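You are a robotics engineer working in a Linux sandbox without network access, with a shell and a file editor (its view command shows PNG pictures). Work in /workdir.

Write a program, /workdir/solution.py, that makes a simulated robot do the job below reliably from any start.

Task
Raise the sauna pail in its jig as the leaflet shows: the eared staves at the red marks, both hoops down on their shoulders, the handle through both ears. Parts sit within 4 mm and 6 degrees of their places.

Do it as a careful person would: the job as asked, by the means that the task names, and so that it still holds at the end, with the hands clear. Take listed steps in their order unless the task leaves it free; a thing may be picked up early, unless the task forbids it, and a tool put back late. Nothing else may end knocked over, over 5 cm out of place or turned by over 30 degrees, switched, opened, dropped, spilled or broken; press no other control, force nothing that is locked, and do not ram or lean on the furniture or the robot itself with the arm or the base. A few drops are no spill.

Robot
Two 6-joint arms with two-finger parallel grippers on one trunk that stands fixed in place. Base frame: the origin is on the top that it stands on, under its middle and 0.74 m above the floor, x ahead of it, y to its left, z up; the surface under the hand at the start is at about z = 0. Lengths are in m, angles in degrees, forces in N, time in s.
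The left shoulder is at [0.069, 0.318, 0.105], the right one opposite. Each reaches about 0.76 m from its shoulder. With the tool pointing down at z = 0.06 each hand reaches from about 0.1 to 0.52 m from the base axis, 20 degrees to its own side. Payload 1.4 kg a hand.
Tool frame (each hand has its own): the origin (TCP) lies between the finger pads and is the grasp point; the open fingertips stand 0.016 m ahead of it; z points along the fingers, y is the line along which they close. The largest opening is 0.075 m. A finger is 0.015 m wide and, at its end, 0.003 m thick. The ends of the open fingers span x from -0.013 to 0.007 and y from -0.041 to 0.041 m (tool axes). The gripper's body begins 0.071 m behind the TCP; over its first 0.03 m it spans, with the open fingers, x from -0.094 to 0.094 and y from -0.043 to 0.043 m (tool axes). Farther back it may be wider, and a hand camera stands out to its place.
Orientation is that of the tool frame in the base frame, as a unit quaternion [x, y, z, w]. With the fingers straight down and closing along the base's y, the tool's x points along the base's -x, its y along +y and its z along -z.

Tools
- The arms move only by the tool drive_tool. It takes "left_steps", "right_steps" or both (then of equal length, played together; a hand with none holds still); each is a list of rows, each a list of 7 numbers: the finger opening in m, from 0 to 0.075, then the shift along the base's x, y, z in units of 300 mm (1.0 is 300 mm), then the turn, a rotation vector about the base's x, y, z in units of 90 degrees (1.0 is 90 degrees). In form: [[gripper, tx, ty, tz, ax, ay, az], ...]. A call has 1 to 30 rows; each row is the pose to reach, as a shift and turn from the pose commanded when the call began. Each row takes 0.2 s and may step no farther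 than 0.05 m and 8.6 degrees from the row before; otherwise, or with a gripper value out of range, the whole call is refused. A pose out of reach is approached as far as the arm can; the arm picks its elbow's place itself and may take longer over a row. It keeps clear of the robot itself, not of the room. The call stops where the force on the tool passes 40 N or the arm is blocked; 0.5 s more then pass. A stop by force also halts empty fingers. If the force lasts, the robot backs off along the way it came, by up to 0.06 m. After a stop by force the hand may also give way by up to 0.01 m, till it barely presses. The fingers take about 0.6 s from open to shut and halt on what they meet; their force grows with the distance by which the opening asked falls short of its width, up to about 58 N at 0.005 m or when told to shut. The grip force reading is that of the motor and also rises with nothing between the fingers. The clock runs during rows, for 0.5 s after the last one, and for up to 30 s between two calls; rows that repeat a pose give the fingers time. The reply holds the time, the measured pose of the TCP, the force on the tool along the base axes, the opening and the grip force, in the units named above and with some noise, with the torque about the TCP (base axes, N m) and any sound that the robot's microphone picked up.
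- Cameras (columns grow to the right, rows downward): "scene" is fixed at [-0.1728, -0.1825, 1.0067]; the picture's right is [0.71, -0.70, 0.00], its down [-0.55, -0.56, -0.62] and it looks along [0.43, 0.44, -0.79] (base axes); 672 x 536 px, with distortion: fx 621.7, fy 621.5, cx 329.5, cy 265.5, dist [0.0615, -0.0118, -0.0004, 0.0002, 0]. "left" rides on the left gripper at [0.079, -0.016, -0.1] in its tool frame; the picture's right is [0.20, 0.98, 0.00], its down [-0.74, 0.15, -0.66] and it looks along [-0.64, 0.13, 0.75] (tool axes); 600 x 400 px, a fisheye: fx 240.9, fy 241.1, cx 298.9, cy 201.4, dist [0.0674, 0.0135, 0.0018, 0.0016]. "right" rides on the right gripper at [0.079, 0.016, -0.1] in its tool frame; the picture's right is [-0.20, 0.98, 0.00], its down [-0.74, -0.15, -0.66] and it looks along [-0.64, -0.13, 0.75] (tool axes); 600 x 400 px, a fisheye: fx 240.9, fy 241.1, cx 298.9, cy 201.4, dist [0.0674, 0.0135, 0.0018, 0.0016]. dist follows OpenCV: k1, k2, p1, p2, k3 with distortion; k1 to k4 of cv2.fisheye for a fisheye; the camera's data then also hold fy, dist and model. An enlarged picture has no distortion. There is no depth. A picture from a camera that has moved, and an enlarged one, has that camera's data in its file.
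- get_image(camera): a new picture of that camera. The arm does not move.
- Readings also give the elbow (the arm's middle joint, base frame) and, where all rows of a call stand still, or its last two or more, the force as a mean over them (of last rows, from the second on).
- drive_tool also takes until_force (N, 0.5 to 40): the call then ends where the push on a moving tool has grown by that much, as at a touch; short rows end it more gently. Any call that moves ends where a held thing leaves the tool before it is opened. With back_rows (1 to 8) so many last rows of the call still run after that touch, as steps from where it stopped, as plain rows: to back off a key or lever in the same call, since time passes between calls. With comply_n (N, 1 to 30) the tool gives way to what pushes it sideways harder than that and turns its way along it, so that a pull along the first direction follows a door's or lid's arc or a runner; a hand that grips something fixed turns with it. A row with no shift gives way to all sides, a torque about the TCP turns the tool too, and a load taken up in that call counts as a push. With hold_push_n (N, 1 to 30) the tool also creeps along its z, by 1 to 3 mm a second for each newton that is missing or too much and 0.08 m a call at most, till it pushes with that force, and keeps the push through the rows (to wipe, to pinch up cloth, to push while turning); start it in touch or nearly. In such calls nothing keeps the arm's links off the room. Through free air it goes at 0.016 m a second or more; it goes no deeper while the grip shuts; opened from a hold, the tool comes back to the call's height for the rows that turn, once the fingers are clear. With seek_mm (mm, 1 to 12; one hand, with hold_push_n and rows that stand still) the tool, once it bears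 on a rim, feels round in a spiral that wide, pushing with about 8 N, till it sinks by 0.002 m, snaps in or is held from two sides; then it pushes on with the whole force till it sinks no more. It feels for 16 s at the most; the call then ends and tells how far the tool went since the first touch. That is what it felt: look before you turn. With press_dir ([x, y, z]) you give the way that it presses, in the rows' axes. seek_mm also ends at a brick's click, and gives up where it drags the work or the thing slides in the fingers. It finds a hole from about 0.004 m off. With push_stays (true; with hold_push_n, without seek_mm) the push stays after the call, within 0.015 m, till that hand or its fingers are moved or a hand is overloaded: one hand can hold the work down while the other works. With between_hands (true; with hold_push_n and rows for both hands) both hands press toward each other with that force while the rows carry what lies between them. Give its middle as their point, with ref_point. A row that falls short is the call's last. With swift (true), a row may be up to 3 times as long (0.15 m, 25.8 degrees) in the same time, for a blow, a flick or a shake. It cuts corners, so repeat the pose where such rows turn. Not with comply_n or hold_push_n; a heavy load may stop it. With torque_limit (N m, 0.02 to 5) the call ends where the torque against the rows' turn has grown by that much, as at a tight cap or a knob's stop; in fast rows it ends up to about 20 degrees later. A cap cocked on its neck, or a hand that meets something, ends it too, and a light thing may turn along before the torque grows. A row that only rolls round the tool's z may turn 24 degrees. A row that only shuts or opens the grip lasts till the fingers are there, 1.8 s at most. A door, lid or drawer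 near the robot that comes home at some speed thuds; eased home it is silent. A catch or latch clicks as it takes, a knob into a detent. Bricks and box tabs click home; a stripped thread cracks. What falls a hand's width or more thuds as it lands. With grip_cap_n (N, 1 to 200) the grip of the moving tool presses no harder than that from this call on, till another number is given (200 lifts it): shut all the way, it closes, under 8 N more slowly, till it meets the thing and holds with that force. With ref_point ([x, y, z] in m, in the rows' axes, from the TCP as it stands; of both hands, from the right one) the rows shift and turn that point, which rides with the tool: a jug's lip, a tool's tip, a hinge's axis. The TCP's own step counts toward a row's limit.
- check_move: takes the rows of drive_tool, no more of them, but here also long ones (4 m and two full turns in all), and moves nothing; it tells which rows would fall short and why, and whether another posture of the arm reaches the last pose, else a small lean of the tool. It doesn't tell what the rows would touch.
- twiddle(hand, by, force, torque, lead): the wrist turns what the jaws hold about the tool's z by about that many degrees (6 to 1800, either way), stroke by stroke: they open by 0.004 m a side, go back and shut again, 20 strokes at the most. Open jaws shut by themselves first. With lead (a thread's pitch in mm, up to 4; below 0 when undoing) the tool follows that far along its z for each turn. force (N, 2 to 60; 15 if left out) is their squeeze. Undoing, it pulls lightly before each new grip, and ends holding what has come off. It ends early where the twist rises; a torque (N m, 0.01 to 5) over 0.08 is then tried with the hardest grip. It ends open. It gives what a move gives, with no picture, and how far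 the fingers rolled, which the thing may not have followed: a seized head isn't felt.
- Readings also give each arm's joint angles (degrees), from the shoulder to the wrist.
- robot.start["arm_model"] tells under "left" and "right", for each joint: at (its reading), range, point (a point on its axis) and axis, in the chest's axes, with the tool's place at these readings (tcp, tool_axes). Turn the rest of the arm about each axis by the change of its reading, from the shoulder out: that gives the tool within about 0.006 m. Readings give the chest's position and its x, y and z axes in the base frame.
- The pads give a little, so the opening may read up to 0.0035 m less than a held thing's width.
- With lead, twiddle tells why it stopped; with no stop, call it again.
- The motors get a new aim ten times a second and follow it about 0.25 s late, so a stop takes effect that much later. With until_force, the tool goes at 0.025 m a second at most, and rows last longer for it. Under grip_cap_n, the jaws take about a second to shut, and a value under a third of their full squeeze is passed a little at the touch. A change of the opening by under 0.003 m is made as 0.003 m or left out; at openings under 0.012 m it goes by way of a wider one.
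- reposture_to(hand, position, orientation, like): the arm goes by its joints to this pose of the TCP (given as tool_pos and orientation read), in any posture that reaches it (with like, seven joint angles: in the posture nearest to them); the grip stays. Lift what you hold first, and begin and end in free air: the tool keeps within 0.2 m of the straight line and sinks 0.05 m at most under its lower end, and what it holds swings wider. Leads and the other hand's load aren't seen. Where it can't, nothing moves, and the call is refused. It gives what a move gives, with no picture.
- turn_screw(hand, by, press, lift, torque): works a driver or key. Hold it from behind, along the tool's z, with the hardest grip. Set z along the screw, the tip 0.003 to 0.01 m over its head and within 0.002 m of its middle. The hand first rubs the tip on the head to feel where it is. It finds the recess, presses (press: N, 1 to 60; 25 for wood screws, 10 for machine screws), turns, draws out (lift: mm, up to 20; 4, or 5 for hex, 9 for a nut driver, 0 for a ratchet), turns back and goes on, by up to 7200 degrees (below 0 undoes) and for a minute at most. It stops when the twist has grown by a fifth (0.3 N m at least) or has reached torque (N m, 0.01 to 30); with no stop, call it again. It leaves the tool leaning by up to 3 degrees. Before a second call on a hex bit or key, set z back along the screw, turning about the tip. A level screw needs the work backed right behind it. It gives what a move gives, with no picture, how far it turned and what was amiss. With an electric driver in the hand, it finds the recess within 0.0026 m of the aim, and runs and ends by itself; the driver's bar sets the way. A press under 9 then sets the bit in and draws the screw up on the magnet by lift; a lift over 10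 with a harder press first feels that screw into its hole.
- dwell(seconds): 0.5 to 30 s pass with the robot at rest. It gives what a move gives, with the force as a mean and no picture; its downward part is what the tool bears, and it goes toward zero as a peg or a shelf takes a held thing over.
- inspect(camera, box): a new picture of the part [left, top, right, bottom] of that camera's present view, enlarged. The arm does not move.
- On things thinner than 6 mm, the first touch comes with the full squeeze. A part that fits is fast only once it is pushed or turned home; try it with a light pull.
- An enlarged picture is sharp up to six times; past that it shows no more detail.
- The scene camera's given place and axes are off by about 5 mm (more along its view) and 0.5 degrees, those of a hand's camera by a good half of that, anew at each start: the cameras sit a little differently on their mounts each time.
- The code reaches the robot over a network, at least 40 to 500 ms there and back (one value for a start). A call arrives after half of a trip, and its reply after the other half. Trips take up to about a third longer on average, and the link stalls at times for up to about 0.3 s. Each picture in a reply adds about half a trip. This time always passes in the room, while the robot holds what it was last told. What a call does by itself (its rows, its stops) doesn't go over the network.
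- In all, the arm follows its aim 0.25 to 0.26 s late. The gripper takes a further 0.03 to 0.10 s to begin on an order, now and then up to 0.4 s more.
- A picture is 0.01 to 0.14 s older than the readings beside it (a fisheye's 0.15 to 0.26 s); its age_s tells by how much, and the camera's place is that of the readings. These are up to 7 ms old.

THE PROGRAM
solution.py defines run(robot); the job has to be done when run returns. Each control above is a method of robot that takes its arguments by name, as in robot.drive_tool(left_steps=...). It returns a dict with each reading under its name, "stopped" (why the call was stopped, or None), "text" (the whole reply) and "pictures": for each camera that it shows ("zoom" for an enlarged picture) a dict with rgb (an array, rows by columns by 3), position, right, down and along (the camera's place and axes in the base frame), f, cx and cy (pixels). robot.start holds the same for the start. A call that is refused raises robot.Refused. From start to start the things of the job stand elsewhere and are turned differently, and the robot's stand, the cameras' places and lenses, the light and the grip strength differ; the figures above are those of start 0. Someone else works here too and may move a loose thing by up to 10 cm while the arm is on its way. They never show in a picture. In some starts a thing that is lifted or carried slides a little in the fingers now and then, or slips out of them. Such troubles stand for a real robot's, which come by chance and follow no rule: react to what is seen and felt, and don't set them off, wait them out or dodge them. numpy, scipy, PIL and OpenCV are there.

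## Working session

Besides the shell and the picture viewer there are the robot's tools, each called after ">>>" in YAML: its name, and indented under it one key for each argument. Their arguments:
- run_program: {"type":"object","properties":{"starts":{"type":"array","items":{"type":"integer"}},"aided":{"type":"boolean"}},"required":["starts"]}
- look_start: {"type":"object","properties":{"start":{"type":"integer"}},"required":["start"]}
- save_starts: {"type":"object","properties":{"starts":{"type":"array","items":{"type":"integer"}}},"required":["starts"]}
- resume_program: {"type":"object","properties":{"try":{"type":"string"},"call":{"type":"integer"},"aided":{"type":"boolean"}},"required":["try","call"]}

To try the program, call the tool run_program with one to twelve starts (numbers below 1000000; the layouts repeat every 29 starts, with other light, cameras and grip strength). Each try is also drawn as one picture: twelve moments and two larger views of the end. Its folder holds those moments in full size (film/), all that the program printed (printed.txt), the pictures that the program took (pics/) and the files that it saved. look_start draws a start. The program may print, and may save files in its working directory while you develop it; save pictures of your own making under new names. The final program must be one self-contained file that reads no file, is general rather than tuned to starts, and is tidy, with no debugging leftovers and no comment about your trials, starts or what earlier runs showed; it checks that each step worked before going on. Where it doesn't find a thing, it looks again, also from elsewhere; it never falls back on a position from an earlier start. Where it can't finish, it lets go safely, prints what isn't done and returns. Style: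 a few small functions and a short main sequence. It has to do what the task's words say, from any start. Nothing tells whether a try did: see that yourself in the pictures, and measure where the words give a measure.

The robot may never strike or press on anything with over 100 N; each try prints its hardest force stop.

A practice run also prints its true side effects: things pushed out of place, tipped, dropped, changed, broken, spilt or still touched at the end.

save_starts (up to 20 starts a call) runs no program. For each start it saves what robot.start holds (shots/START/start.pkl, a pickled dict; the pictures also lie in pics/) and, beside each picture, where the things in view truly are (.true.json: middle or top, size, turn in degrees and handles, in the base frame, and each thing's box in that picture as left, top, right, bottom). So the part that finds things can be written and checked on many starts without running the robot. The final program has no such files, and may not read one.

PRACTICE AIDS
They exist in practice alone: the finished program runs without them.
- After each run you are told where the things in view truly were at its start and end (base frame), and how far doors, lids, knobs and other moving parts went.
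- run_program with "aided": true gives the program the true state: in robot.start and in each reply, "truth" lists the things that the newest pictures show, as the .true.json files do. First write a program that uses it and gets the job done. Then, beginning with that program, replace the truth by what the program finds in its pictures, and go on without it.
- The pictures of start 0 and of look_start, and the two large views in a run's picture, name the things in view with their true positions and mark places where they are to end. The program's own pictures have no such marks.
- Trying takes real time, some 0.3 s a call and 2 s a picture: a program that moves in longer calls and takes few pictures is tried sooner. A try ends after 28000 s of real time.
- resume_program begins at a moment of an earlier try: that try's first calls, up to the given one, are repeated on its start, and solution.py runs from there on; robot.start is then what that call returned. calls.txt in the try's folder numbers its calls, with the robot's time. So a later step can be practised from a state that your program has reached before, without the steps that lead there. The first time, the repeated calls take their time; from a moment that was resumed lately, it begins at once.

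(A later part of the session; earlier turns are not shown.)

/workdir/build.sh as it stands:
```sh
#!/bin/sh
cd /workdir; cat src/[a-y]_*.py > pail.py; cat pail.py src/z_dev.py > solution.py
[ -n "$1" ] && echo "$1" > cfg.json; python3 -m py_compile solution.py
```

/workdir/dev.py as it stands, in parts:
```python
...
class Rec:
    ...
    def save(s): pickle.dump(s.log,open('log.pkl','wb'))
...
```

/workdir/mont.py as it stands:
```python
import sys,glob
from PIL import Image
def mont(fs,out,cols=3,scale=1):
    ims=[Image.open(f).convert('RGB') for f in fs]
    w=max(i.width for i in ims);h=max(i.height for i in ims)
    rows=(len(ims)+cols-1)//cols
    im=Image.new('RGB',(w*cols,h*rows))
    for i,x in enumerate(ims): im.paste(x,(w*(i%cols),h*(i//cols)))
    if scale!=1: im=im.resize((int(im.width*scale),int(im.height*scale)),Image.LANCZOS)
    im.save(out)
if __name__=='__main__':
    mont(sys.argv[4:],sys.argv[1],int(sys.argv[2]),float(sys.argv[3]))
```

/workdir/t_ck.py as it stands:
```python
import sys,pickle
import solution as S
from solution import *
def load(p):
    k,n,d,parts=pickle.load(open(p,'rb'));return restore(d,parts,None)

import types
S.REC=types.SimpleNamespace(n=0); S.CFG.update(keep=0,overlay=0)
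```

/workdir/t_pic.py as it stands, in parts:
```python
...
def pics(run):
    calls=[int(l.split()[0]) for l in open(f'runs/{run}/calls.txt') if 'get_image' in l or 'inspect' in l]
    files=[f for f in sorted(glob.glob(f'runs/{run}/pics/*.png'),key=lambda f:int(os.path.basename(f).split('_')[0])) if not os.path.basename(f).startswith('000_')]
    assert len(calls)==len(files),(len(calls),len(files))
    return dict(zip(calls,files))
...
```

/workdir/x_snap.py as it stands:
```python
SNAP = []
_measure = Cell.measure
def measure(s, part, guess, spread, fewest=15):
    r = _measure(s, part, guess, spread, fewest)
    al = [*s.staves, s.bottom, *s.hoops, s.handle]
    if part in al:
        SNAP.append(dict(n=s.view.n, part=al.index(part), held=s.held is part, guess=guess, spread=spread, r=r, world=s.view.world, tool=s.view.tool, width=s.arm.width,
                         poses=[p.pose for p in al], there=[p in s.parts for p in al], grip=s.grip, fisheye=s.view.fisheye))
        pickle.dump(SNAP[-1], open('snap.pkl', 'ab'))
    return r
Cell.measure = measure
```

```bash
cd /workdir; sed -n '/== 2 /,/== 3 /p' runs/039_start68/log.txt | cut -c1-130; sed -n '/== 4 /,/== 5 /p' runs/039_start68/log.txt | cut -c1-130 | tail -75
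```

```text
== 2 the bottom: call 16, 101s
   route 31 rows 0.1s
   [20] bottom 0.82 n110 [-0.59 -1.2  -1.13 -0.07 -0.26 -0.58]
   [20] bottom 0.82 n109 [ 0.06  0.01 -0.05  0.   -0.05  0.07]
   settle 2.95 in 0
   settle 1.18 in 5
   [35] bottom 0.71 n152 [-1.01  0.06  0.7   0.03 -0.14 -0.41]
   [35] bottom 0.71 n152 [ 0.01  0.02  0.01 -0.   -0.03 -0.  ]
   near True [ 0.84 -0.31  1.75 -0.44  0.01 -0.3 ] 6 6
   width 20.6
   [39] bottom 0.65 n154 [-0.04 -0.69 -0.21 -0.42 -0.14 -0.47]
   [39] bottom 0.64 n153 [-0.63 -0.63  0.06 -0.08  0.32 -0.16]
   [39] bottom 0.64 n153 [-5.23 -0.61 -3.76 -0.08  0.3  -0.16]
   [39] bottom 0.43 n153 [-2.55 -1.56 -9.34 -0.55 -4.5  -0.74]
   [39] bottom 0.35 n153 [-6.71 -1.32 -5.82  1.26 -2.27 -0.73]
   [39] bottom 0.19 n153 [-7.53 -0.06 -0.65  1.44 -8.52 -1.12]
   route 65 rows 2.4s
   !! 41 stopped in row 9 (left hand): the held thing left the tool; the commanded pose is now the measured one []
   TROUBLE at call 41: the arm was stopped: stopped in row 9 (left hand): the held thing left the tool; the commanded pose is now 
   route 21 rows 0.1s
   [44] jig 0.78 n23 [ 0.43 -0.12 -0.06  0.01 -0.06 -0.05]
   [44] bottom 0.00 n83 [0. 0. 0. 0. 0. 0.]
   [44] bottom 0.00 n81 [-2.15 -6.06  0.41  0.08  0.07 -1.23]
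   [44] bottom 0.00 n47 [0. 0. 0. 0. 0. 0.]
   route 13 rows 0.0s
   [46] jig 0.88 n16 [ 0.21  0.45 -0.12  0.04  0.01  0.02]
   [46] bottom 0.86 n156 [-2.01 -2.21 -0.48 -0.09 -0.1   2.2 ]
   [46] bottom 0.38 n125 [-3.12 -2.86  1.16  0.16 -0.11  1.04]
   [46] bottom 0.20 n120 [-13.78  -5.83  -0.56  -0.1    0.01   7.58]
   route 32 rows 0.2s
   [50] bottom 0.91 n91 [-0.88 -0.54 -2.19 -0.09 -0.16  1.56]
   [50] bottom 0.91 n91 [ 0.04 -0.01 -0.06 -0.02 -0.06 -0.06]
   settle 1.67 in 1
   settle 0.49 in 0
   [62] bottom 0.82 n145 [-0.2  -0.2  -0.09  0.14 -0.28  0.07]
   [62] bottom 0.80 n145 [ 0.04  0.01  0.    0.01 -0.03  0.02]
   near True [-0.18 -0.06  0.14  0.09  0.12 -0.17] 6 6
   width 20.6
   [66] bottom 0.75 n145 [-0.51 -0.01 -0.66  0.12 -0.11 -0.05]
   [66] bottom 0.75 n145 [-0.5  -0.02 -0.77  0.1  -0.15 -0.05]
   [66] bottom 0.77 n145 [-5.09 -0.01 -4.62  0.12 -0.15 -0.04]
   [66] bottom 0.40 n146 [-3.13 -0.91 -8.73  0.88 -4.86  0.98]
   [66] bottom 0.33 n145 [-4.62  0.5   1.3   0.27  4.16  0.07]
   [66] bottom 0.34 n145 [-9.47  0.48 -2.01  0.21  4.21  0.23]
   route 67 rows 2.1s
   [71] jig 0.81 n409 [ 0.12 -1.26 -0.13 -0.18 -0.07 -0.1 ]
   [71] bottom 0.76 n145 [-0.5   0.13 -0.57  0.13 -0.   -0.24]
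   [71] bottom 0.75 n145 [-0.48  0.12 -0.68  0.12 -0.   -0.23]
   [71] bottom 0.74 n145 [-5.07  0.16 -4.54  0.12  0.   -0.25]
   [71] bottom 0.39 n145 [-3.01 -0.48 -8.76  0.56 -4.78  0.15]
   [71] bottom 0.38 n145 [-6.44  0.04 -8.01  0.54 -1.28 -0.24]
   [71] bottom 0.00 n81 [ 6.54  0.32  3.24 -0.09 -4.83  0.77]
   settle 0.41 in 2
   [75] jig 0.77 n549 [ 0.32 -0.17 -0.18 -0.02 -0.07 -0.04]
   [75] bottom 0.72 n145 [-0.53 -0.03 -0.51  0.18 -0.03 -0.17]
   [75] bottom 0.70 n145 [-0.53 -0.05 -0.62  0.12 -0.04 -0.2 ]
   [75] bottom 0.70 n145 [-5.12 -0.01 -4.47  0.14 -0.03 -0.2 ]
   [75] bottom 0.70 n145 [-9.7   0.02 -8.33  0.15 -0.02 -0.19]
   [75] bottom 0.00 n22 [0. 0. 0. 0. 0. 0.]
   [75] bottom 0.00 n11 [0. 0. 0. 0. 0. 0.]
   settle 0.40 in 4
   [81] jig 0.77 n587 [ 0.04  0.07  0.01  0.06 -0.06 -0.  ]
   [81] bottom 0.70 n145 [-0.64  0.11 -0.55 -0.04 -0.1  -0.3 ]
   [81] bottom 0.65 n145 [-0.74 -0.01 -0.82 -0.15 -0.18 -0.1 ]
   [81] bottom 0.66 n145 [-5.27  0.06 -4.6  -0.11 -0.18 -0.19]
   [81] bottom 0.42 n138 [-3.12 -0.17 -9.56  1.35 -4.29 -0.61]
   [81] bottom 0.00 n31 [0. 0. 0. 0. 0. 0.]
   [81] bottom 0.00 n0 [0. 0. 0. 0. 0. 0.]
   near True [ 0.14  0.63  1.47  0.04 -0.04  0.22] 3 2
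   [84] jig 0.80 n567 [-0.05 -0.14 -0.04 -0.03  0.01  0.01]
   [84] bottom 0.91 n91 [-0.57 -0.26 -0.92 -0.24 -0.1  -0.48]
   [84] bottom 0.90 n91 [ 0.02  0.03 -0.03 -0.06 -0.04 -0.07]
   near True [-0.43  0.37  0.55 -0.19 -0.15 -0.26] 1.3 1.3
== 3 the stave at 90 degrees: call 84, 336s
   route 47 rows 1.7s
   [155] jig 0.80 n310 [ 0.32 -0.36 -0.04 -0.1  -0.08 -0.1 ]
   [156] jig 0.88 n735 [ 0.    0.    0.08 -0.02  0.02 -0.01]
   [156] eared stave 0.00 n48 [0. 0. 0. 0. 0. 0.]
   [155] eared stave 0.60 n133 [ 0.04 -0.04 -0.01  0.    0.02  0.18]
   [155] eared stave 0.60 n131 [-1.2  -0.02 -0.82 -0.02  1.27  0.02]
   [155] eared stave 0.55 n123 [ 3.05 -0.13  1.84 -0.19  1.13 -0.09]
   [155] eared stave 0.50 n130 [ 0.86 -0.2  -0.29 -0.21 -0.44  0.22]
   [155] eared stave 0.46 n125 [-0.37 -0.19 -2.62 -0.07  1.26 -0.13]
   [155] eared stave 0.38 n124 [ 3.12 -0.2   2.3   0.04  1.91 -0.04]
   settle 0.86 in 3
   route 29 rows 1.3s
   [163] jig 0.79 n806 [-0.5   0.03 -0.23 -0.04 -0.22 -0.09]
   [164] jig 0.79 n804 [-0.33 -0.1  -0.02 -0.1   0.03 -0.04]
   [165] jig 0.90 n447 [ 0.    0.    1.29 -0.02  0.03  0.03]
   [165] eared stave 0.21 n206 [ 0.08 -0.23  0.2   0.14  0.01 -0.35]
   [165] eared stave 0.85 n217 [ 7.33 -0.15  7.79  0.21 -7.15 -0.2 ]
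   [165] eared stave 0.85 n218 [ 3.56 -0.07  3.49  0.18 -7.21 -0.13]
   [165] eared stave 0.84 n218 [-0.21  0.   -0.77  0.16 -7.26 -0.06]
   [165] eared stave 0.86 n219 [-3.95  0.08 -5.07  0.13 -7.32 -0.01]
   [165] eared stave 0.88 n220 [-7.36  0.15 -8.89  0.03 -7.48  0.16]
   [164] eared stave 0.75 n142 [-0.35 -0.23 -0.08  0.09 -0.03  0.11]
   [164] eared stave 0.78 n143 [-2.35 -0.09 -1.    0.14  0.84 -0.  ]
   [164] eared stave 0.68 n139 [-1.09 -0.23 -1.62 -0.19 -0.91  0.05]
   [164] eared stave 0.61 n141 [-3.63 -0.02 -3.19 -0.33 -0.74 -0.08]
   [164] eared stave 0.50 n141 [ 6.98 -0.41  4.79 -0.09 -0.22 -0.18]
   [164] eared stave 0.51 n140 [ 2.89 -0.32  1.44  0.05  0.16 -0.1 ]
   SLID at call 165 eared stave [ 8.23  0.08  9.36  0.03 -7.48  0.16]
   route 34 rows 1.3s
   [168] jig 0.82 n345 [-0.16  0.03 -0.38  0.01  0.12  0.03]
   [169] jig 0.84 n731 [ 0.    0.    0.28 -0.02  0.02 -0.02]
   [169] eared stave 0.00 n72 [0. 0. 0. 0. 0. 0.]
   [168] eared stave 0.62 n141 [-0.17 -0.31 -0.07  0.03 -0.    0.08]
   [168] eared stave 0.66 n143 [-2.62 -0.06 -0.55  0.11  1.   -0.02]
   [168] eared stave 0.57 n134 [-0.6  -0.18 -0.07 -0.08  1.75 -0.28]
   [168] eared stave 0.56 n135 [-0.57 -0.17 -0.77 -0.24  1.55 -0.39]
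   [168] eared stave 0.45 n138 [ 2.15 -0.26  2.66 -0.11  0.77 -0.12]
   [168] eared stave 0.37 n138 [ 2.11 -0.19  1.41  0.08  0.16 -0.06]
   settle 0.92 in 2
   after showing eared stave [-0.09 11.59 -4.47  4.48  0.11 -0.23]
   [172] jig 0.86 n334 [ 0.13  0.31 -0.09  0.13  0.    0.  ]
   [173] jig 0.83 n776 [ 0.    0.    0.1  -0.02  0.02 -0.04]
   [173] eared stave 0.00 n64 [0. 0. 0. 0. 0. 0.]
   [172] eared stave 0.61 n142 [-0.04 -0.29 -0.02  0.08  0.    0.04]
   [172] eared stave 0.66 n143 [-2.48 -0.03 -0.56  0.09  0.96 -0.1 ]
   [172] eared stave 0.55 n135 [ 1.05 -0.21  1.06 -0.03  1.22 -0.28]
   [172] eared stave 0.53 n136 [-0.16 -0.13  0.81 -0.11  1.18 -0.26]
   [172] eared stave 0.47 n137 [ 0.98 -0.18  1.59 -0.02  0.91 -0.19]
   [172] eared stave 0.43 n137 [ 2.05 -0.18  1.89  0.05  0.77 -0.22]
   settle 0.30 in 4
   [178] jig 0.83 n338 [ 0.15 -0.    0.26  0.   -0.09  0.01]
   [179] jig 0.84 n779 [ 0.    0.   -0.04 -0.02  0.03 -0.03]
   [179] eared stave 0.00 n62 [0. 0. 0. 0. 0. 0.]
   [178] eared stave 0.55 n141 [-0.23 -0.28 -0.11 -0.    0.01 -0.  ]
   [178] eared stave 0.62 n143 [-2.53 -0.05 -0.83  0.04  0.76 -0.1 ]
   [178] eared stave 0.53 n138 [ 0.19 -0.25 -0.04 -0.28 -0.09 -0.15]
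   [178] eared stave 0.53 n138 [-0.1  -0.17  0.26 -0.19  0.68 -0.25]
   [178] eared stave 0.41 n138 [ 4.28 -0.25  4.53 -0.05 -0.06 -0.08]
   [178] eared stave 0.43 n139 [ 2.36 -0.2   0.91  0.13  0.   -0.14]
   near True [-0.14  0.41  0.96  0.13 -0.05  0.04] 3 2.5
   [181] jig 0.88 n375 [-0.12  0.13  0.13  0.05  0.   -0.02]
   [182] jig 0.85 n799 [ 0.    0.    0.19 -0.02  0.03 -0.03]
   [182] eared stave 0.00 n53 [0. 0. 0. 0. 0. 0.]
   [181] eared stave 0.65 n141 [-0.22 -0.27 -0.15  0.06  0.03 -0.01]
   [181] eared stave 0.68 n139 [-0.63 -0.23 -0.41  0.12  0.9  -0.11]
   [181] eared stave 0.60 n138 [ 0.18 -0.28 -0.2   0.03  0.42 -0.09]
   [181] eared stave 0.53 n138 [ 0.69 -0.15  1.21 -0.05  0.59 -0.18]
   [181] eared stave 0.46 n139 [ 0.7  -0.17  0.45 -0.14 -0.22 -0.15]
   [181] eared stave 0.43 n140 [ 2.88 -0.18  0.03  0.03 -0.1  -0.29]
   near True [-0.57 -0.82  0.05 -0.42  0.16  0.03] 4 3
   [186] jig 0.85 n327 [ 0.14 -0.13 -0.01 -0.03 -0.02 -0.01]
   [186] eared stave 0.59 n143 [-0.64  0.07 -0.46  0.22  0.18 -0.11]
   [186] eared stave 0.53 n137 [-0.23 -0.43 -0.96  1.05  0.16  0.25]
   near True [-0.64  0.07 -0.46  0.22  0.18 -0.11] 3 4
== 5 the stave at 126 degrees: call 186, 783s
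```

```bash
cd /workdir; cat t_pic.py; cat t_snap.py | head -30; ls runs/039_start68/pics | grep -v json | tr '\n' ' ' | cut -c1-1500
```

```text
from t_ck import *
import glob,json,os
from PIL import Image
def pics(run):
    calls=[int(l.split()[0]) for l in open(f'runs/{run}/calls.txt') if 'get_image' in l or 'inspect' in l]
    files=[f for f in sorted(glob.glob(f'runs/{run}/pics/*.png'),key=lambda f:int(os.path.basename(f).split('_')[0])) if not os.path.basename(f).startswith('000_')]
    assert len(calls)==len(files),(len(calls),len(files))
    return dict(zip(calls,files))
def view_of(f):
    return View(dict(json.load(open(f[:-4]+'.json')),rgb=np.array(Image.open(f).convert('RGB'))))
def aligned(cell,f):
    """left-hand picture with the camera pose from the stated pose, the arm's errors and a jig fit"""
    v=view_of(f); a=cell.arm
    tool=v.stated@inv(MOUNT); q=a.solve(a.base@tool)
    if q is None: q=a.q
    for _ in range(20):
        p,J=a.nominal(q); q=q+np.linalg.solve(J,offset(tool,p))
    a.q=q; cell.view=v; v.tool=inv(a.mount()); cov=a.cov; a.cov=cov+20*DRIFT
    ok=cell.calibrate(cell.jig,lambda z: inv(a.pose(change=z)@a.mount(z)),lambda pose: cell.scenery(cell.jig,pose,pose)); a.cov=cov
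    return ok
S.CFG['verbose']=0
def steps(run):
    L=[l for l in open(f'runs/{run}/log.txt') if l.startswith('== ') and not l.startswith('== end')]
    return [(int(l.split()[1]),int(l.split('call ')[1].split(',')[0])) for l in L]
if __name__=='__main__':
    run=sys.argv[1]; slot=int(sys.argv[2]); P=pics(run); st=steps(run); lo,hi=map(int,sys.argv[3:5])
    for n,f in P.items():
        if 'left' not in f or not lo<=n<=hi: continue
        k=max(k for k,c in st if c<n); cell=load(f'runs/{run}/ck{k:02d}.pkl'); cell.hand=make_hand(12)
        ok=aligned(cell,f); ear=cell.staves[slot]
        seat=frame(rz={9:270,4:90}[slot])@frame(INSIDE+.2,0,FLOOR)
        fits=[cell.measure(ear,seat@frame(ry=r),(.5,1,.3,.5,1.5,1.5),40) for r in (2,0,-2,-4,-6)]
        sh,p=max(fits,key=lambda e:e[0])
        if sh>0.3: print(k,n,ok,round(sh,2),offset(inv(seat)@p,np.eye(4)),[round(f[0],2) for f in fits],flush=True)
from t_pic import *
def snaps(run):
    f=open(f'runs/{run}/snap.pkl','rb'); out=[]
    while True:
        try: out.append(pickle.load(f))
        except EOFError: return out
000_left.png 000_right.png 000_scene.png 001_scene.png 002_left.png 007_left.png 010_left.png 014_left.png 018_left.png 023_left.png 029_left.png 047_left.png 049_left.png 051_left.png 058_left.png 061_left.png 067_left.png 080_left.png 083_left.png 085_left.png 092_left.png 096_left.png 103_left.png 106_left.png 112_left.png 122_left.png 124_left.png 126_left.png 127_zoom.png 132_left.png 133_zoom.png 143_left.png 144_left.png 145_zoom.png 148_left.png 149_zoom.png 152_left.png 153_zoom.png 156_left.png 157_zoom.png 159_left.png 160_zoom.png 165_left.png 169_left.png 177_left.png 179_left.png 181_left.png 182_zoom.png 187_left.png 188_zoom.png 196_left.png 197_left.png 198_zoom.png 201_left.png 202_zoom.png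 205_left.png 206_zoom.png 212_left.png 213_zoom.png 215_left.png 216_zoom.png 220_left.png 225_left.png 230_left.png 232_left.png 234_left.png 235_zoom.png 238_left.png 239_zoom.png 248_left.png 249_left.png 250_zoom.png 252_left.png 253_zoom.png 259_left.png 260_zoom.png 264_left.png 265_zoom.png 267_left.png 268_zoom.png 272_left.png 
```

```bash
cd /workdir; cat > t_cmp.py <<'E'
from t_pic import *
run=sys.argv[1]; P=pics(run); ns=list(map(int,sys.argv[2:])); ims=[]
for n in ns:
    im=Image.open(P[n]).convert('RGB').crop((255,0,345,330)).resize((270,990),Image.BICUBIC); ims.append(np.array(im))
Image.fromarray(np.hstack(ims)).save('v/a.png')
E
sed -n '/== 4 /,/== 5 /p' runs/039_start68/log.txt | cut -c1-130 | head -24;  python3 t_cmp.py 039_start68 151 155 163 168 172; python3 mont.py v/b.png 2 0.6 runs/039_start68/ov/0165.jpg runs/039_start68/ov/0117.jpg
```

```text
== 4 the stave at 270 degrees: call 135, 576s
   route 39 rows 1.4s
   [139] jig 1.00 n20 [-1.5  -0.67  0.07  0.03  0.29 -0.05]
   [139] eared stave 0.71 n143 [-0.21 -0.09 -0.12  0.01 -0.05 -0.36]
   [139] eared stave 0.71 n143 [ 0.04 -0.02 -0.05  0.   -0.01 -0.07]
   settle 1.63 in 1
   settle 0.42 in 0
   [146] jig 0.91 n53 [ 0.21  0.15 -0.06  0.02 -0.03  0.01]
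   [146] eared stave 0.67 n172 [ 0.03 -0.09 -0.1   0.   -0.01  0.14]
   [146] eared stave 0.67 n172 [ 0.   -0.07 -0.04  0.   -0.    0.06]
   near True [ 0.27  0.48 -0.04  0.11  0.1   0.14] 6 6
   width 6.2
   [148] jig 0.91 n54 [ 0.11  0.02  0.02  0.   -0.03 -0.01]
   [150] jig 0.90 n20 [-0.02  0.02  0.03  0.01 -0.   -0.  ]
   [151] jig 0.56 n515 [ 0.    0.    0.4  -0.02  0.03  0.05]
   [151] eared stave 0.11 n161 [ 0.21  0.07 -0.14 -0.31  0.1   3.09]
   [151] eared stave 0.15 n167 [-2.17 -0.14  2.56 -0.46  2.18  2.17]
   [151] eared stave 0.15 n172 [-2.54 -0.02  1.45 -0.87  1.39  2.54]
   [151] eared stave 0.11 n156 [-3.45 -0.03  2.2  -0.58  3.09  1.91]
   [151] eared stave 0.09 n159 [-2.87  0.06  0.36  0.03  2.1   1.15]
   [151] eared stave 0.33 n131 [  5.02  -0.39   2.04   1.06 -13.81  -2.27]
   [150] eared stave 0.74 n133 [ 0.09 -0.61 -0.07  0.01  0.05 -0.52]
   [150] eared stave 0.79 n132 [ 0.12 -0.58  0.38  0.09  0.86 -0.58]
   [150] eared stave 0.67 n132 [ 0.21 -0.93 -1.16  0.12 -1.18 -0.13]
```

View /workdir/v/a.png

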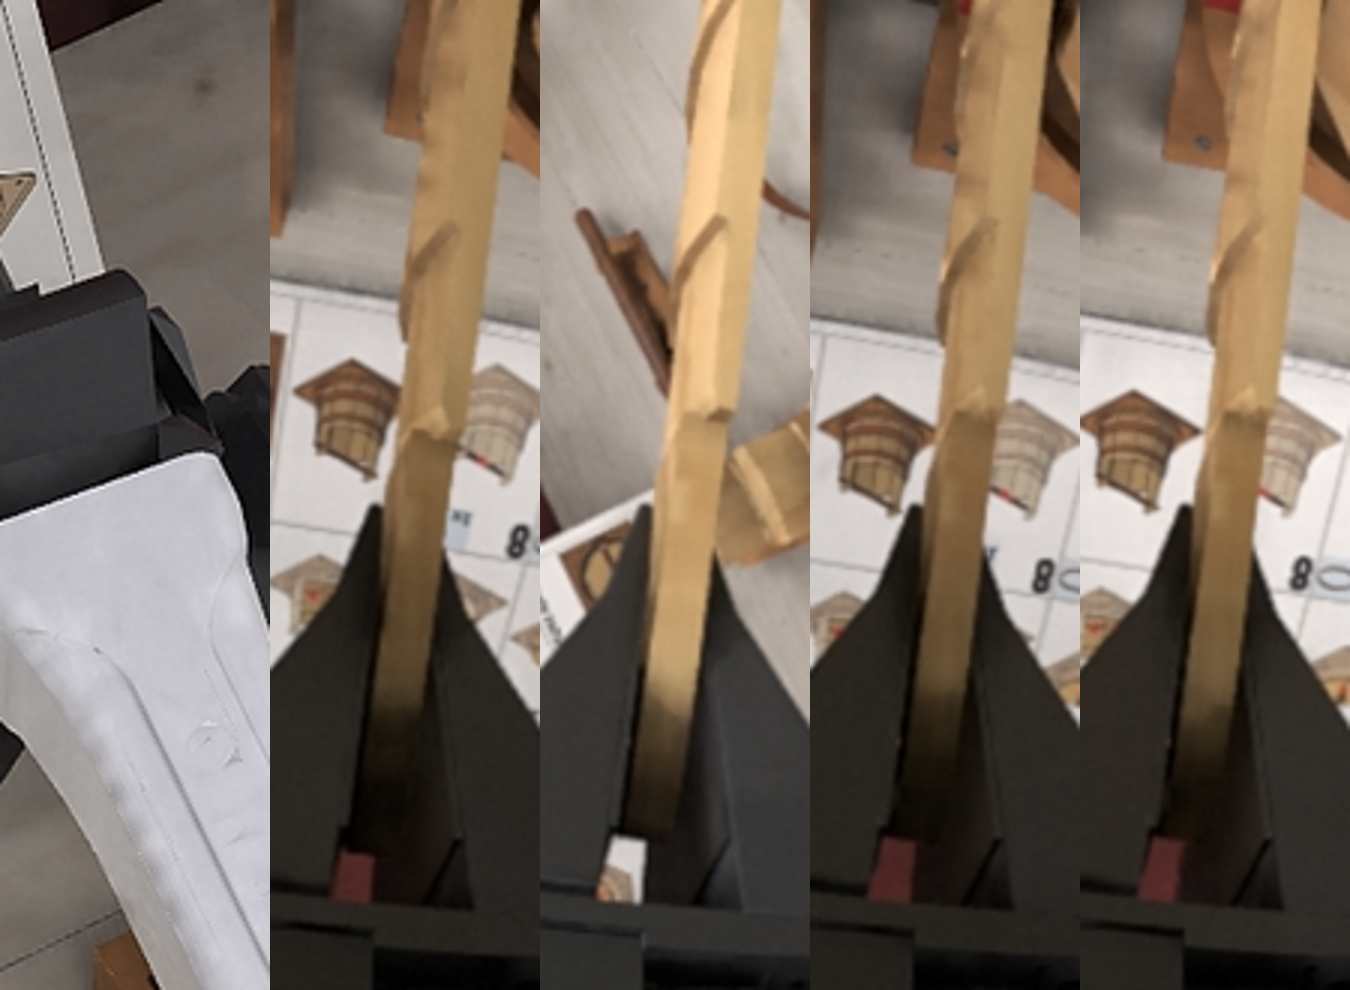

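View /workdir/v/b.png

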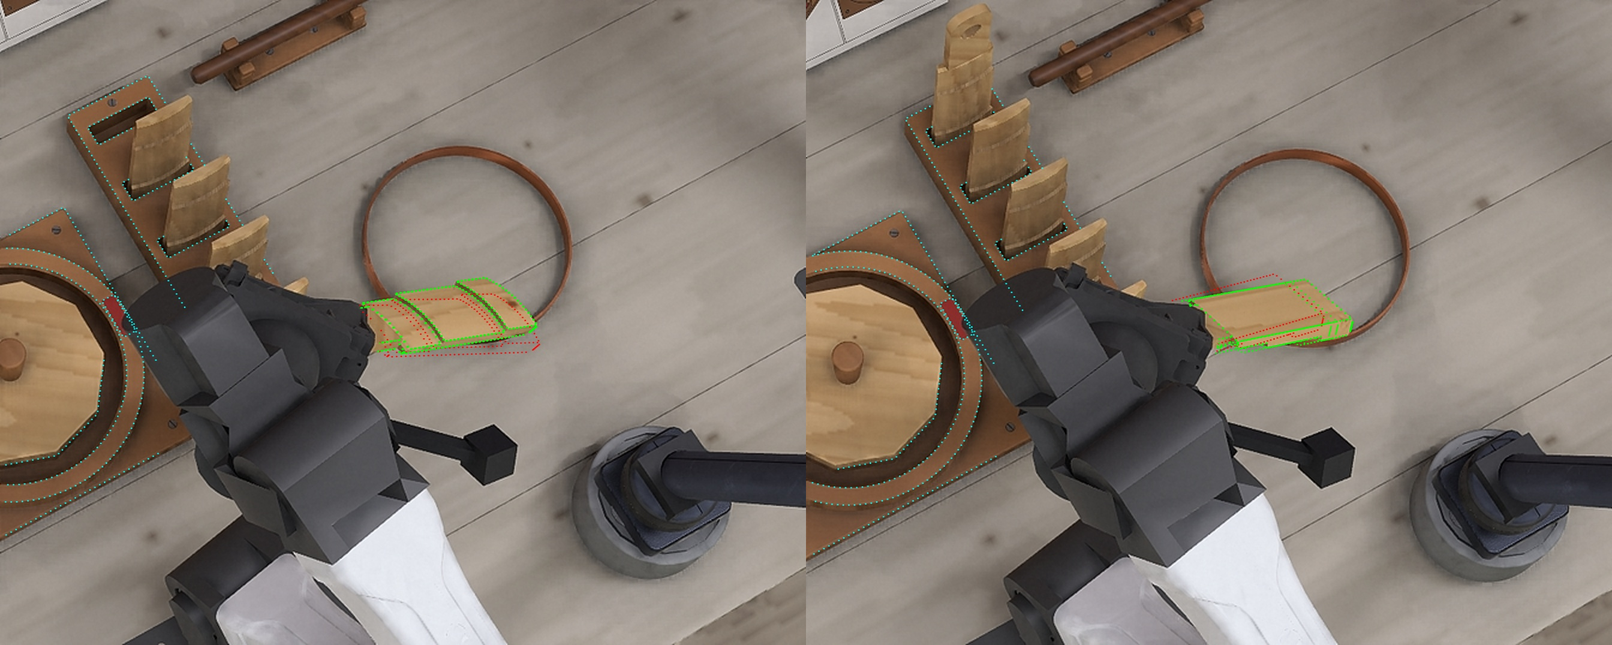

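```bash
cd /workdir; grep -H -E "left the tool|slipped out" runs/*/printed.txt | grep -v "^runs/[0-9_a-z]*/printed.txt:Trouble: the arm" | cut -c1-150; echo; for r in runs/03[15679]_*; do n=$(grep -c SLID $r/log.txt); echo -n "$(basename $r):$n "; done; echo; grep -H SLID runs/03[1567]_*/log.txt | cut -c6-120
```

```text
runs/031_start6/printed.txt:   !! 398 stopped in row 9 (left hand): the held thing left the tool; the commanded pose is now the measured one []
runs/031_start6/printed.txt:   TROUBLE at call 398: the arm was stopped: stopped in row 9 (left hand): the held thing left the tool; the commanded pos
runs/031_start6/printed.txt:   !! 501 stopped in row 30 (left hand): the held thing left the tool; the commanded pose is now the measured one []
runs/031_start6/printed.txt:   TROUBLE at call 501: the arm was stopped: stopped in row 30 (left hand): the held thing left the tool; the commanded po
runs/032_start6/printed.txt:   !! 502 stopped in row 23 (left hand): the held thing left the tool; the commanded pose is now the measured one []
runs/033_start6/printed.txt:   !! 555 stopped in row 6 (left hand): the held thing left the tool; the commanded pose is now the measured one []
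runs/033_start6/printed.txt:   TROUBLE at call 555: the arm was stopped: stopped in row 6 (left hand): the held thing left the tool; the commanded pos
runs/034_start6/printed.txt:   !! 547 stopped in row 12 (left hand): the held thing left the tool; the commanded pose is now the measured one []
runs/034_start6/printed.txt:   TROUBLE at call 547: the arm was stopped: stopped in row 12 (left hand): the held thing left the tool; the commanded po
runs/035_start31/printed.txt:   !! 407 stopped in row 6 (left hand): the held thing left the tool; the commanded pose is now the measured one []
runs/035_start31/printed.txt:   TROUBLE at call 407: the broad hoop slipped out of the fingers
runs/035_start31/printed.txt:Trouble: the broad hoop slipped out of the fingers
runs/035_start51/printed.txt:   !! 437 stopped in row 30 (left hand): the held thing left the tool; the commanded pose is now the measured one []
runs/035_start51/printed.txt:   TROUBLE at call 437: the arm was stopped: stopped in row 30 (left hand): the held thing left the tool; the commanded p
runs/036_start53/printed.txt:   !! 482 stopped in row 7 (left hand): the held thing left the tool; the commanded pose is now the measured one []
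runs/036_start53/printed.txt:   TROUBLE at call 482: the narrow hoop slipped out of the fingers
runs/036_start53/printed.txt:Trouble: the narrow hoop slipped out of the fingers
runs/039_start68/printed.txt:   !! 41 stopped in row 9 (left hand): the held thing left the tool; the commanded pose is now the measured one []
runs/039_start68/printed.txt:   TROUBLE at call 41: the arm was stopped: stopped in row 9 (left hand): the held thing left the tool; the commanded pos

031_start0:4 031_start10:1 031_start11:2 031_start12:1 031_start14:2 031_start2:0 031_start22:1 031_start3:2 031_start5:3 031_start6:1 031_start7:2 031_start9:6 035_start31:3 035_start32:4 035_start35:1 035_start38:0 035_start40:0 035_start41:3 035_start43:3 035_start51:10 036_start31:2 036_start38:0 036_start44:1 036_start47:0 036_start49:1 036_start50:3 036_start51:3 036_start52:0 036_start53:3 037_start54:0 037_start55:1 037_start56:2 037_start57:4 037_start58:2 037_start59:1 037_start60:0 037_start61:4 037_start62:2 039_start68:3 
031_start0/log.txt:   SLID at call 31 bottom [ 0.84  0.95 -5.32  1.09  4.07  3.02]
031_start0/log.txt:   SLID at call 78 eared stave [ 0.59 -0.16  1.56 -0.97 -0.5  -0.05]
031_start0/log.txt:   SLID at call 165 plain stave [ 4.68 -0.67  3.56 -0.6   0.16  0.54]
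031_start0/log.txt:   SLID at call 380 plain stave [-0.59 -0.76  4.15 -0.13 -0.57 -0.43]
031_start10/log.txt:   SLID at call 189 eared stave [11.98 -0.3  -0.74  1.45 -6.55 -2.1 ]
031_start11/log.txt:   SLID at call 320 plain stave [ 0.49  0.32  3.73 -2.08  1.79 -0.8 ]
031_start11/log.txt:   SLID at call 398 plain stave [ 0.73 -0.49 -1.31 -0.2  -0.08  0.37]
031_start12/log.txt:   SLID at call 230 plain stave [-1.3  -0.41  6.41 -3.76  1.97 -0.61]
031_start14/log.txt:   SLID at call 222 plain stave [-0.8   0.14  0.55  0.29  0.57 -0.06]
031_start14/log.txt:   SLID at call 716 handle [-2.97  0.64  2.67 -0.01 -0.23  0.31]
031_start22/log.txt:   SLID at call 30 bottom [-1.77  0.79  0.26  0.31 -4.27  1.32]
031_start3/log.txt:   SLID at call 74 bottom [-1.44  0.38 -0.13 -0.22  0.1   0.24]
031_start3/log.txt:   SLID at call 648 handle [-0.98 -2.17  1.26 -0.04  3.6   1.91]
031_start5/log.txt:   SLID at call 63 eared stave [ 2.04 -0.05  3.63 -0.25  0.38  0.16]
031_start5/log.txt:   SLID at call 279 plain stave [-0.54  0.05 -1.05 -1.21 -0.03  2.72]
031_start5/log.txt:   SLID at call 735 handle [-5.57 -0.69  4.44  0.01  1.07  1.86]
031_start6/log.txt:   SLID at call 300 plain stave [ 1.28 -0.3   2.88 -0.27 -0.17 -1.43]
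031_start7/log.txt:   SLID at call 792 broad hoop [-1.89 -0.49 -0.3  -0.67  5.07  0.26]
031_start7/log.txt:   SLID at call 996 handle [-3.76  0.53  3.09 -0.02 -1.25  0.79]
031_start9/log.txt:   SLID at call 63 eared stave [ 5.5  -0.02 10.93 -0.27 -3.87  0.34]
031_start9/log.txt:   SLID at call 115 eared stave [ 4.53  0.42  6.44  0.01 -1.56 -0.  ]
031_start9/log.txt:   SLID at call 123 eared stave [-0.52  0.15 -0.82  0.06  1.32 -0.24]
031_start9/log.txt:   SLID at call 330 plain stave [-0.04  0.18  5.31 -0.61  1.44 -1.06]
031_start9/log.txt:   SLID at call 531 narrow hoop [ 0.26 -0.2   1.85  0.07 -1.22 -0.36]
031_start9/log.txt:   SLID at call 613 handle [-4.72 -0.46  5.03  0.08  2.02  0.74]
035_start31/log.txt:   SLID at call 344 plain stave [ 2.48  0.08 -1.32  0.15  0.82  0.48]
035_start31/log.txt:   SLID at call 351 plain stave [-3.16 -0.06  1.77 -0.35 -0.61 -0.24]
035_start31/log.txt:   SLID at call 586 handle [-4.68 -1.59  5.06 -0.29  2.17  1.92]
035_start32/log.txt:   SLID at call 169 plain stave [-0.6   0.02  0.71  0.16  0.39  0.29]
035_start32/log.txt:   SLID at call 176 plain stave [-0.51  0.08  0.78  0.13  0.36  0.11]
035_start32/log.txt:   SLID at call 179 plain stave [ 0.16  0.27 -0.18  0.1  -0.09 -0.16]
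035_start32/log.txt:   SLID at call 182 plain stave [ 3.32 -0.01  1.3  -0.24 -0.89  0.25]
035_start35/log.txt:   SLID at call 273 plain stave [-0.48 -0.05  2.64 -0.12  0.3   0.05]
035_start41/log.txt:   SLID at call 364 plain stave [ 1.02 -0.21 -1.2  -0.2   0.92  0.23]
035_start41/log.txt:   SLID at call 371 plain stave [-0.84  0.13  0.84  0.17 -1.39  0.04]
035_start41/log.txt:   SLID at call 620 handle [-3.86  0.2   4.47 -0.    1.64  0.33]
035_start43/log.txt:   SLID at call 109 eared stave [ 6.23 -0.11  4.15  0.44 -4.49 -0.51]
035_start43/log.txt:   SLID at call 134 eared stave [ 2.24  0.05  4.35 -0.13  0.72  0.12]
035_start43/log.txt:   SLID at call 179 eared stave [-0.21  0.17  0.69  0.01 -0.46  0.06]
035_start51/log.txt:   SLID at call 177 plain stave [-1.37  0.41  1.81 -0.35  0.92 -0.11]
035_start51/log.txt:   SLID at call 206 plain stave [ 0.59  0.13  3.9   0.09 -0.18  0.07]
035_start51/log.txt:   SLID at call 211 plain stave [-2.13  0.16 -1.74  0.15  0.69  0.18]
035_start51/log.txt:   SLID at call 219 plain stave [ 0.91 -0.03 -0.53  0.56  1.31 -0.3 ]
035_start51/log.txt:   SLID at call 221 plain stave [ 0.05  0.03  0.02  0.11 -0.18 -0.1 ]
035_start51/log.txt:   SLID at call 229 plain stave [-0.55  0.1   0.96 -0.08 -0.19  0.03]
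035_start51/log.txt:   SLID at call 232 plain stave [ 2.01 -0.21 -2.02 -0.52 -1.64 -0.18]
035_start51/log.txt:   SLID at call 283 plain stave [ 2.39  0.05  1.65 -0.01  0.38  0.19]
035_start51/log.txt:   SLID at call 287 plain stave [-2.59 -0.04  7.95 -0.75  0.38 -0.01]
035_start51/log.txt:   SLID at call 614 handle [-5.43 -0.07  6.54  0.1   4.36  1.39]
036_start31/log.txt:   SLID at call 63 eared stave [ 1.47 -0.    4.   -0.16 -1.83  0.03]
036_start31/log.txt:   SLID at call 98 eared stave [ 4.38 -0.06  3.43  0.34 -2.72 -0.18]
036_start44/log.txt:   SLID at call 169 plain stave [-2.16 -0.68  2.84 -0.41  1.99  0.03]
036_start49/log.txt:   SLID at call 457 broad hoop [ 0.65  0.    1.14  0.21  1.01 -0.45]
036_start50/log.txt:   SLID at call 29 bottom [ 6.11 -0.06  9.59 -1.27 -1.25 -0.27]
036_start50/log.txt:   SLID at call 428 broad hoop [ 1.22 -0.06  2.07 -0.74 -1.22  0.84]
036_start50/log.txt:   SLID at call 549 handle [-4.22  0.97  1.61 -0.11 -1.56  0.32]
036_start51/log.txt:   SLID at call 31 bottom [ 1.1  -0.82 -3.7   0.86 -2.75  1.11]
036_start51/log.txt:   SLID at call 358 plain stave [-0.2   0.03  0.42 -0.43 -0.75  0.01]
036_start51/log.txt:   SLID at call 550 handle [-1.07  1.64  1.17 -0.11 -1.71 -0.06]
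036_start53/log.txt:   SLID at call 74 eared stave [ 4.8  -0.04  5.78  0.05 -2.25  0.05]
036_start53/log.txt:   SLID at call 117 eared stave [-0.36  0.18 -2.69 -0.07 -0.58  0.03]
036_start53/log.txt:   SLID at call 123 eared stave [ 0.98 -0.04  2.13  0.49  0.27 -0.14]
037_start55/log.txt:   SLID at call 597 handle [-2.4   0.95  2.7  -0.02 -1.74  0.19]
037_start56/log.txt:   SLID at call 208 plain stave [-1.17  0.24  2.12  0.05  1.5   0.12]
037_start56/log.txt:   SLID at call 212 plain stave [ 1.71  0.15 -1.68 -0.08 -1.76 -0.07]
037_start57/log.txt:   SLID at call 75 eared stave [ 8.6  -0.78  3.24 -0.72 -4.91 -1.39]
037_start57/log.txt:   SLID at call 111 eared stave [ 0.28 -1.99  1.81  1.57  1.28  0.41]
037_start57/log.txt:   SLID at call 378 plain stave [ 0.54  0.21  3.89 -0.15  0.11 -1.29]
037_start57/log.txt:   SLID at call 599 narrow hoop [ 0.54 -1.23  3.08  0.1   1.05  0.1 ]
037_start58/log.txt:   SLID at call 297 plain stave [-0.38 -0.06  8.67 -0.   -0.76  0.13]
037_start58/log.txt:   SLID at call 499 broad hoop [-1.1  -0.91  1.9  -0.53  1.    0.43]
037_start59/log.txt:   SLID at call 597 handle [-3.35  1.26  3.07 -0.03 -0.97  0.33]
037_start61/log.txt:   SLID at call 103 eared stave [ 6.   -0.09  1.29  0.34  2.69 -0.35]
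037_start61/log.txt:   SLID at call 134 eared stave [ 9.84 -0.13  8.2   0.29  1.5  -0.1 ]
037_start61/log.txt:   SLID at call 168 eared stave [ 6.26 -0.05  8.04  0.2   0.5  -0.04]
037_start61/log.txt:   SLID at call 272 eared stave [-1.14 -0.01 -0.9  -0.34  8.16  0.28]
037_start62/log.txt:   SLID at call 37 bottom [ 5.31 -0.96  7.8   2.76 -4.18  1.91]
037_start62/log.txt:   SLID at call 508 narrow hoop [ 0.97  0.08  0.23 -0.05 -1.94  0.22]
```

```bash
cd /workdir; ./build.sh '{"keep":0,"extra":"/workdir/x_snap.py"}'; cp -r src old/src_040; cp solution.py dev_solution.py; cp pail.py solution.py; cp pail.py old/pail_040.py; grep -c "" solution.py; grep -n "open(\|pickle\|json" solution.py
```

```text
1225
```

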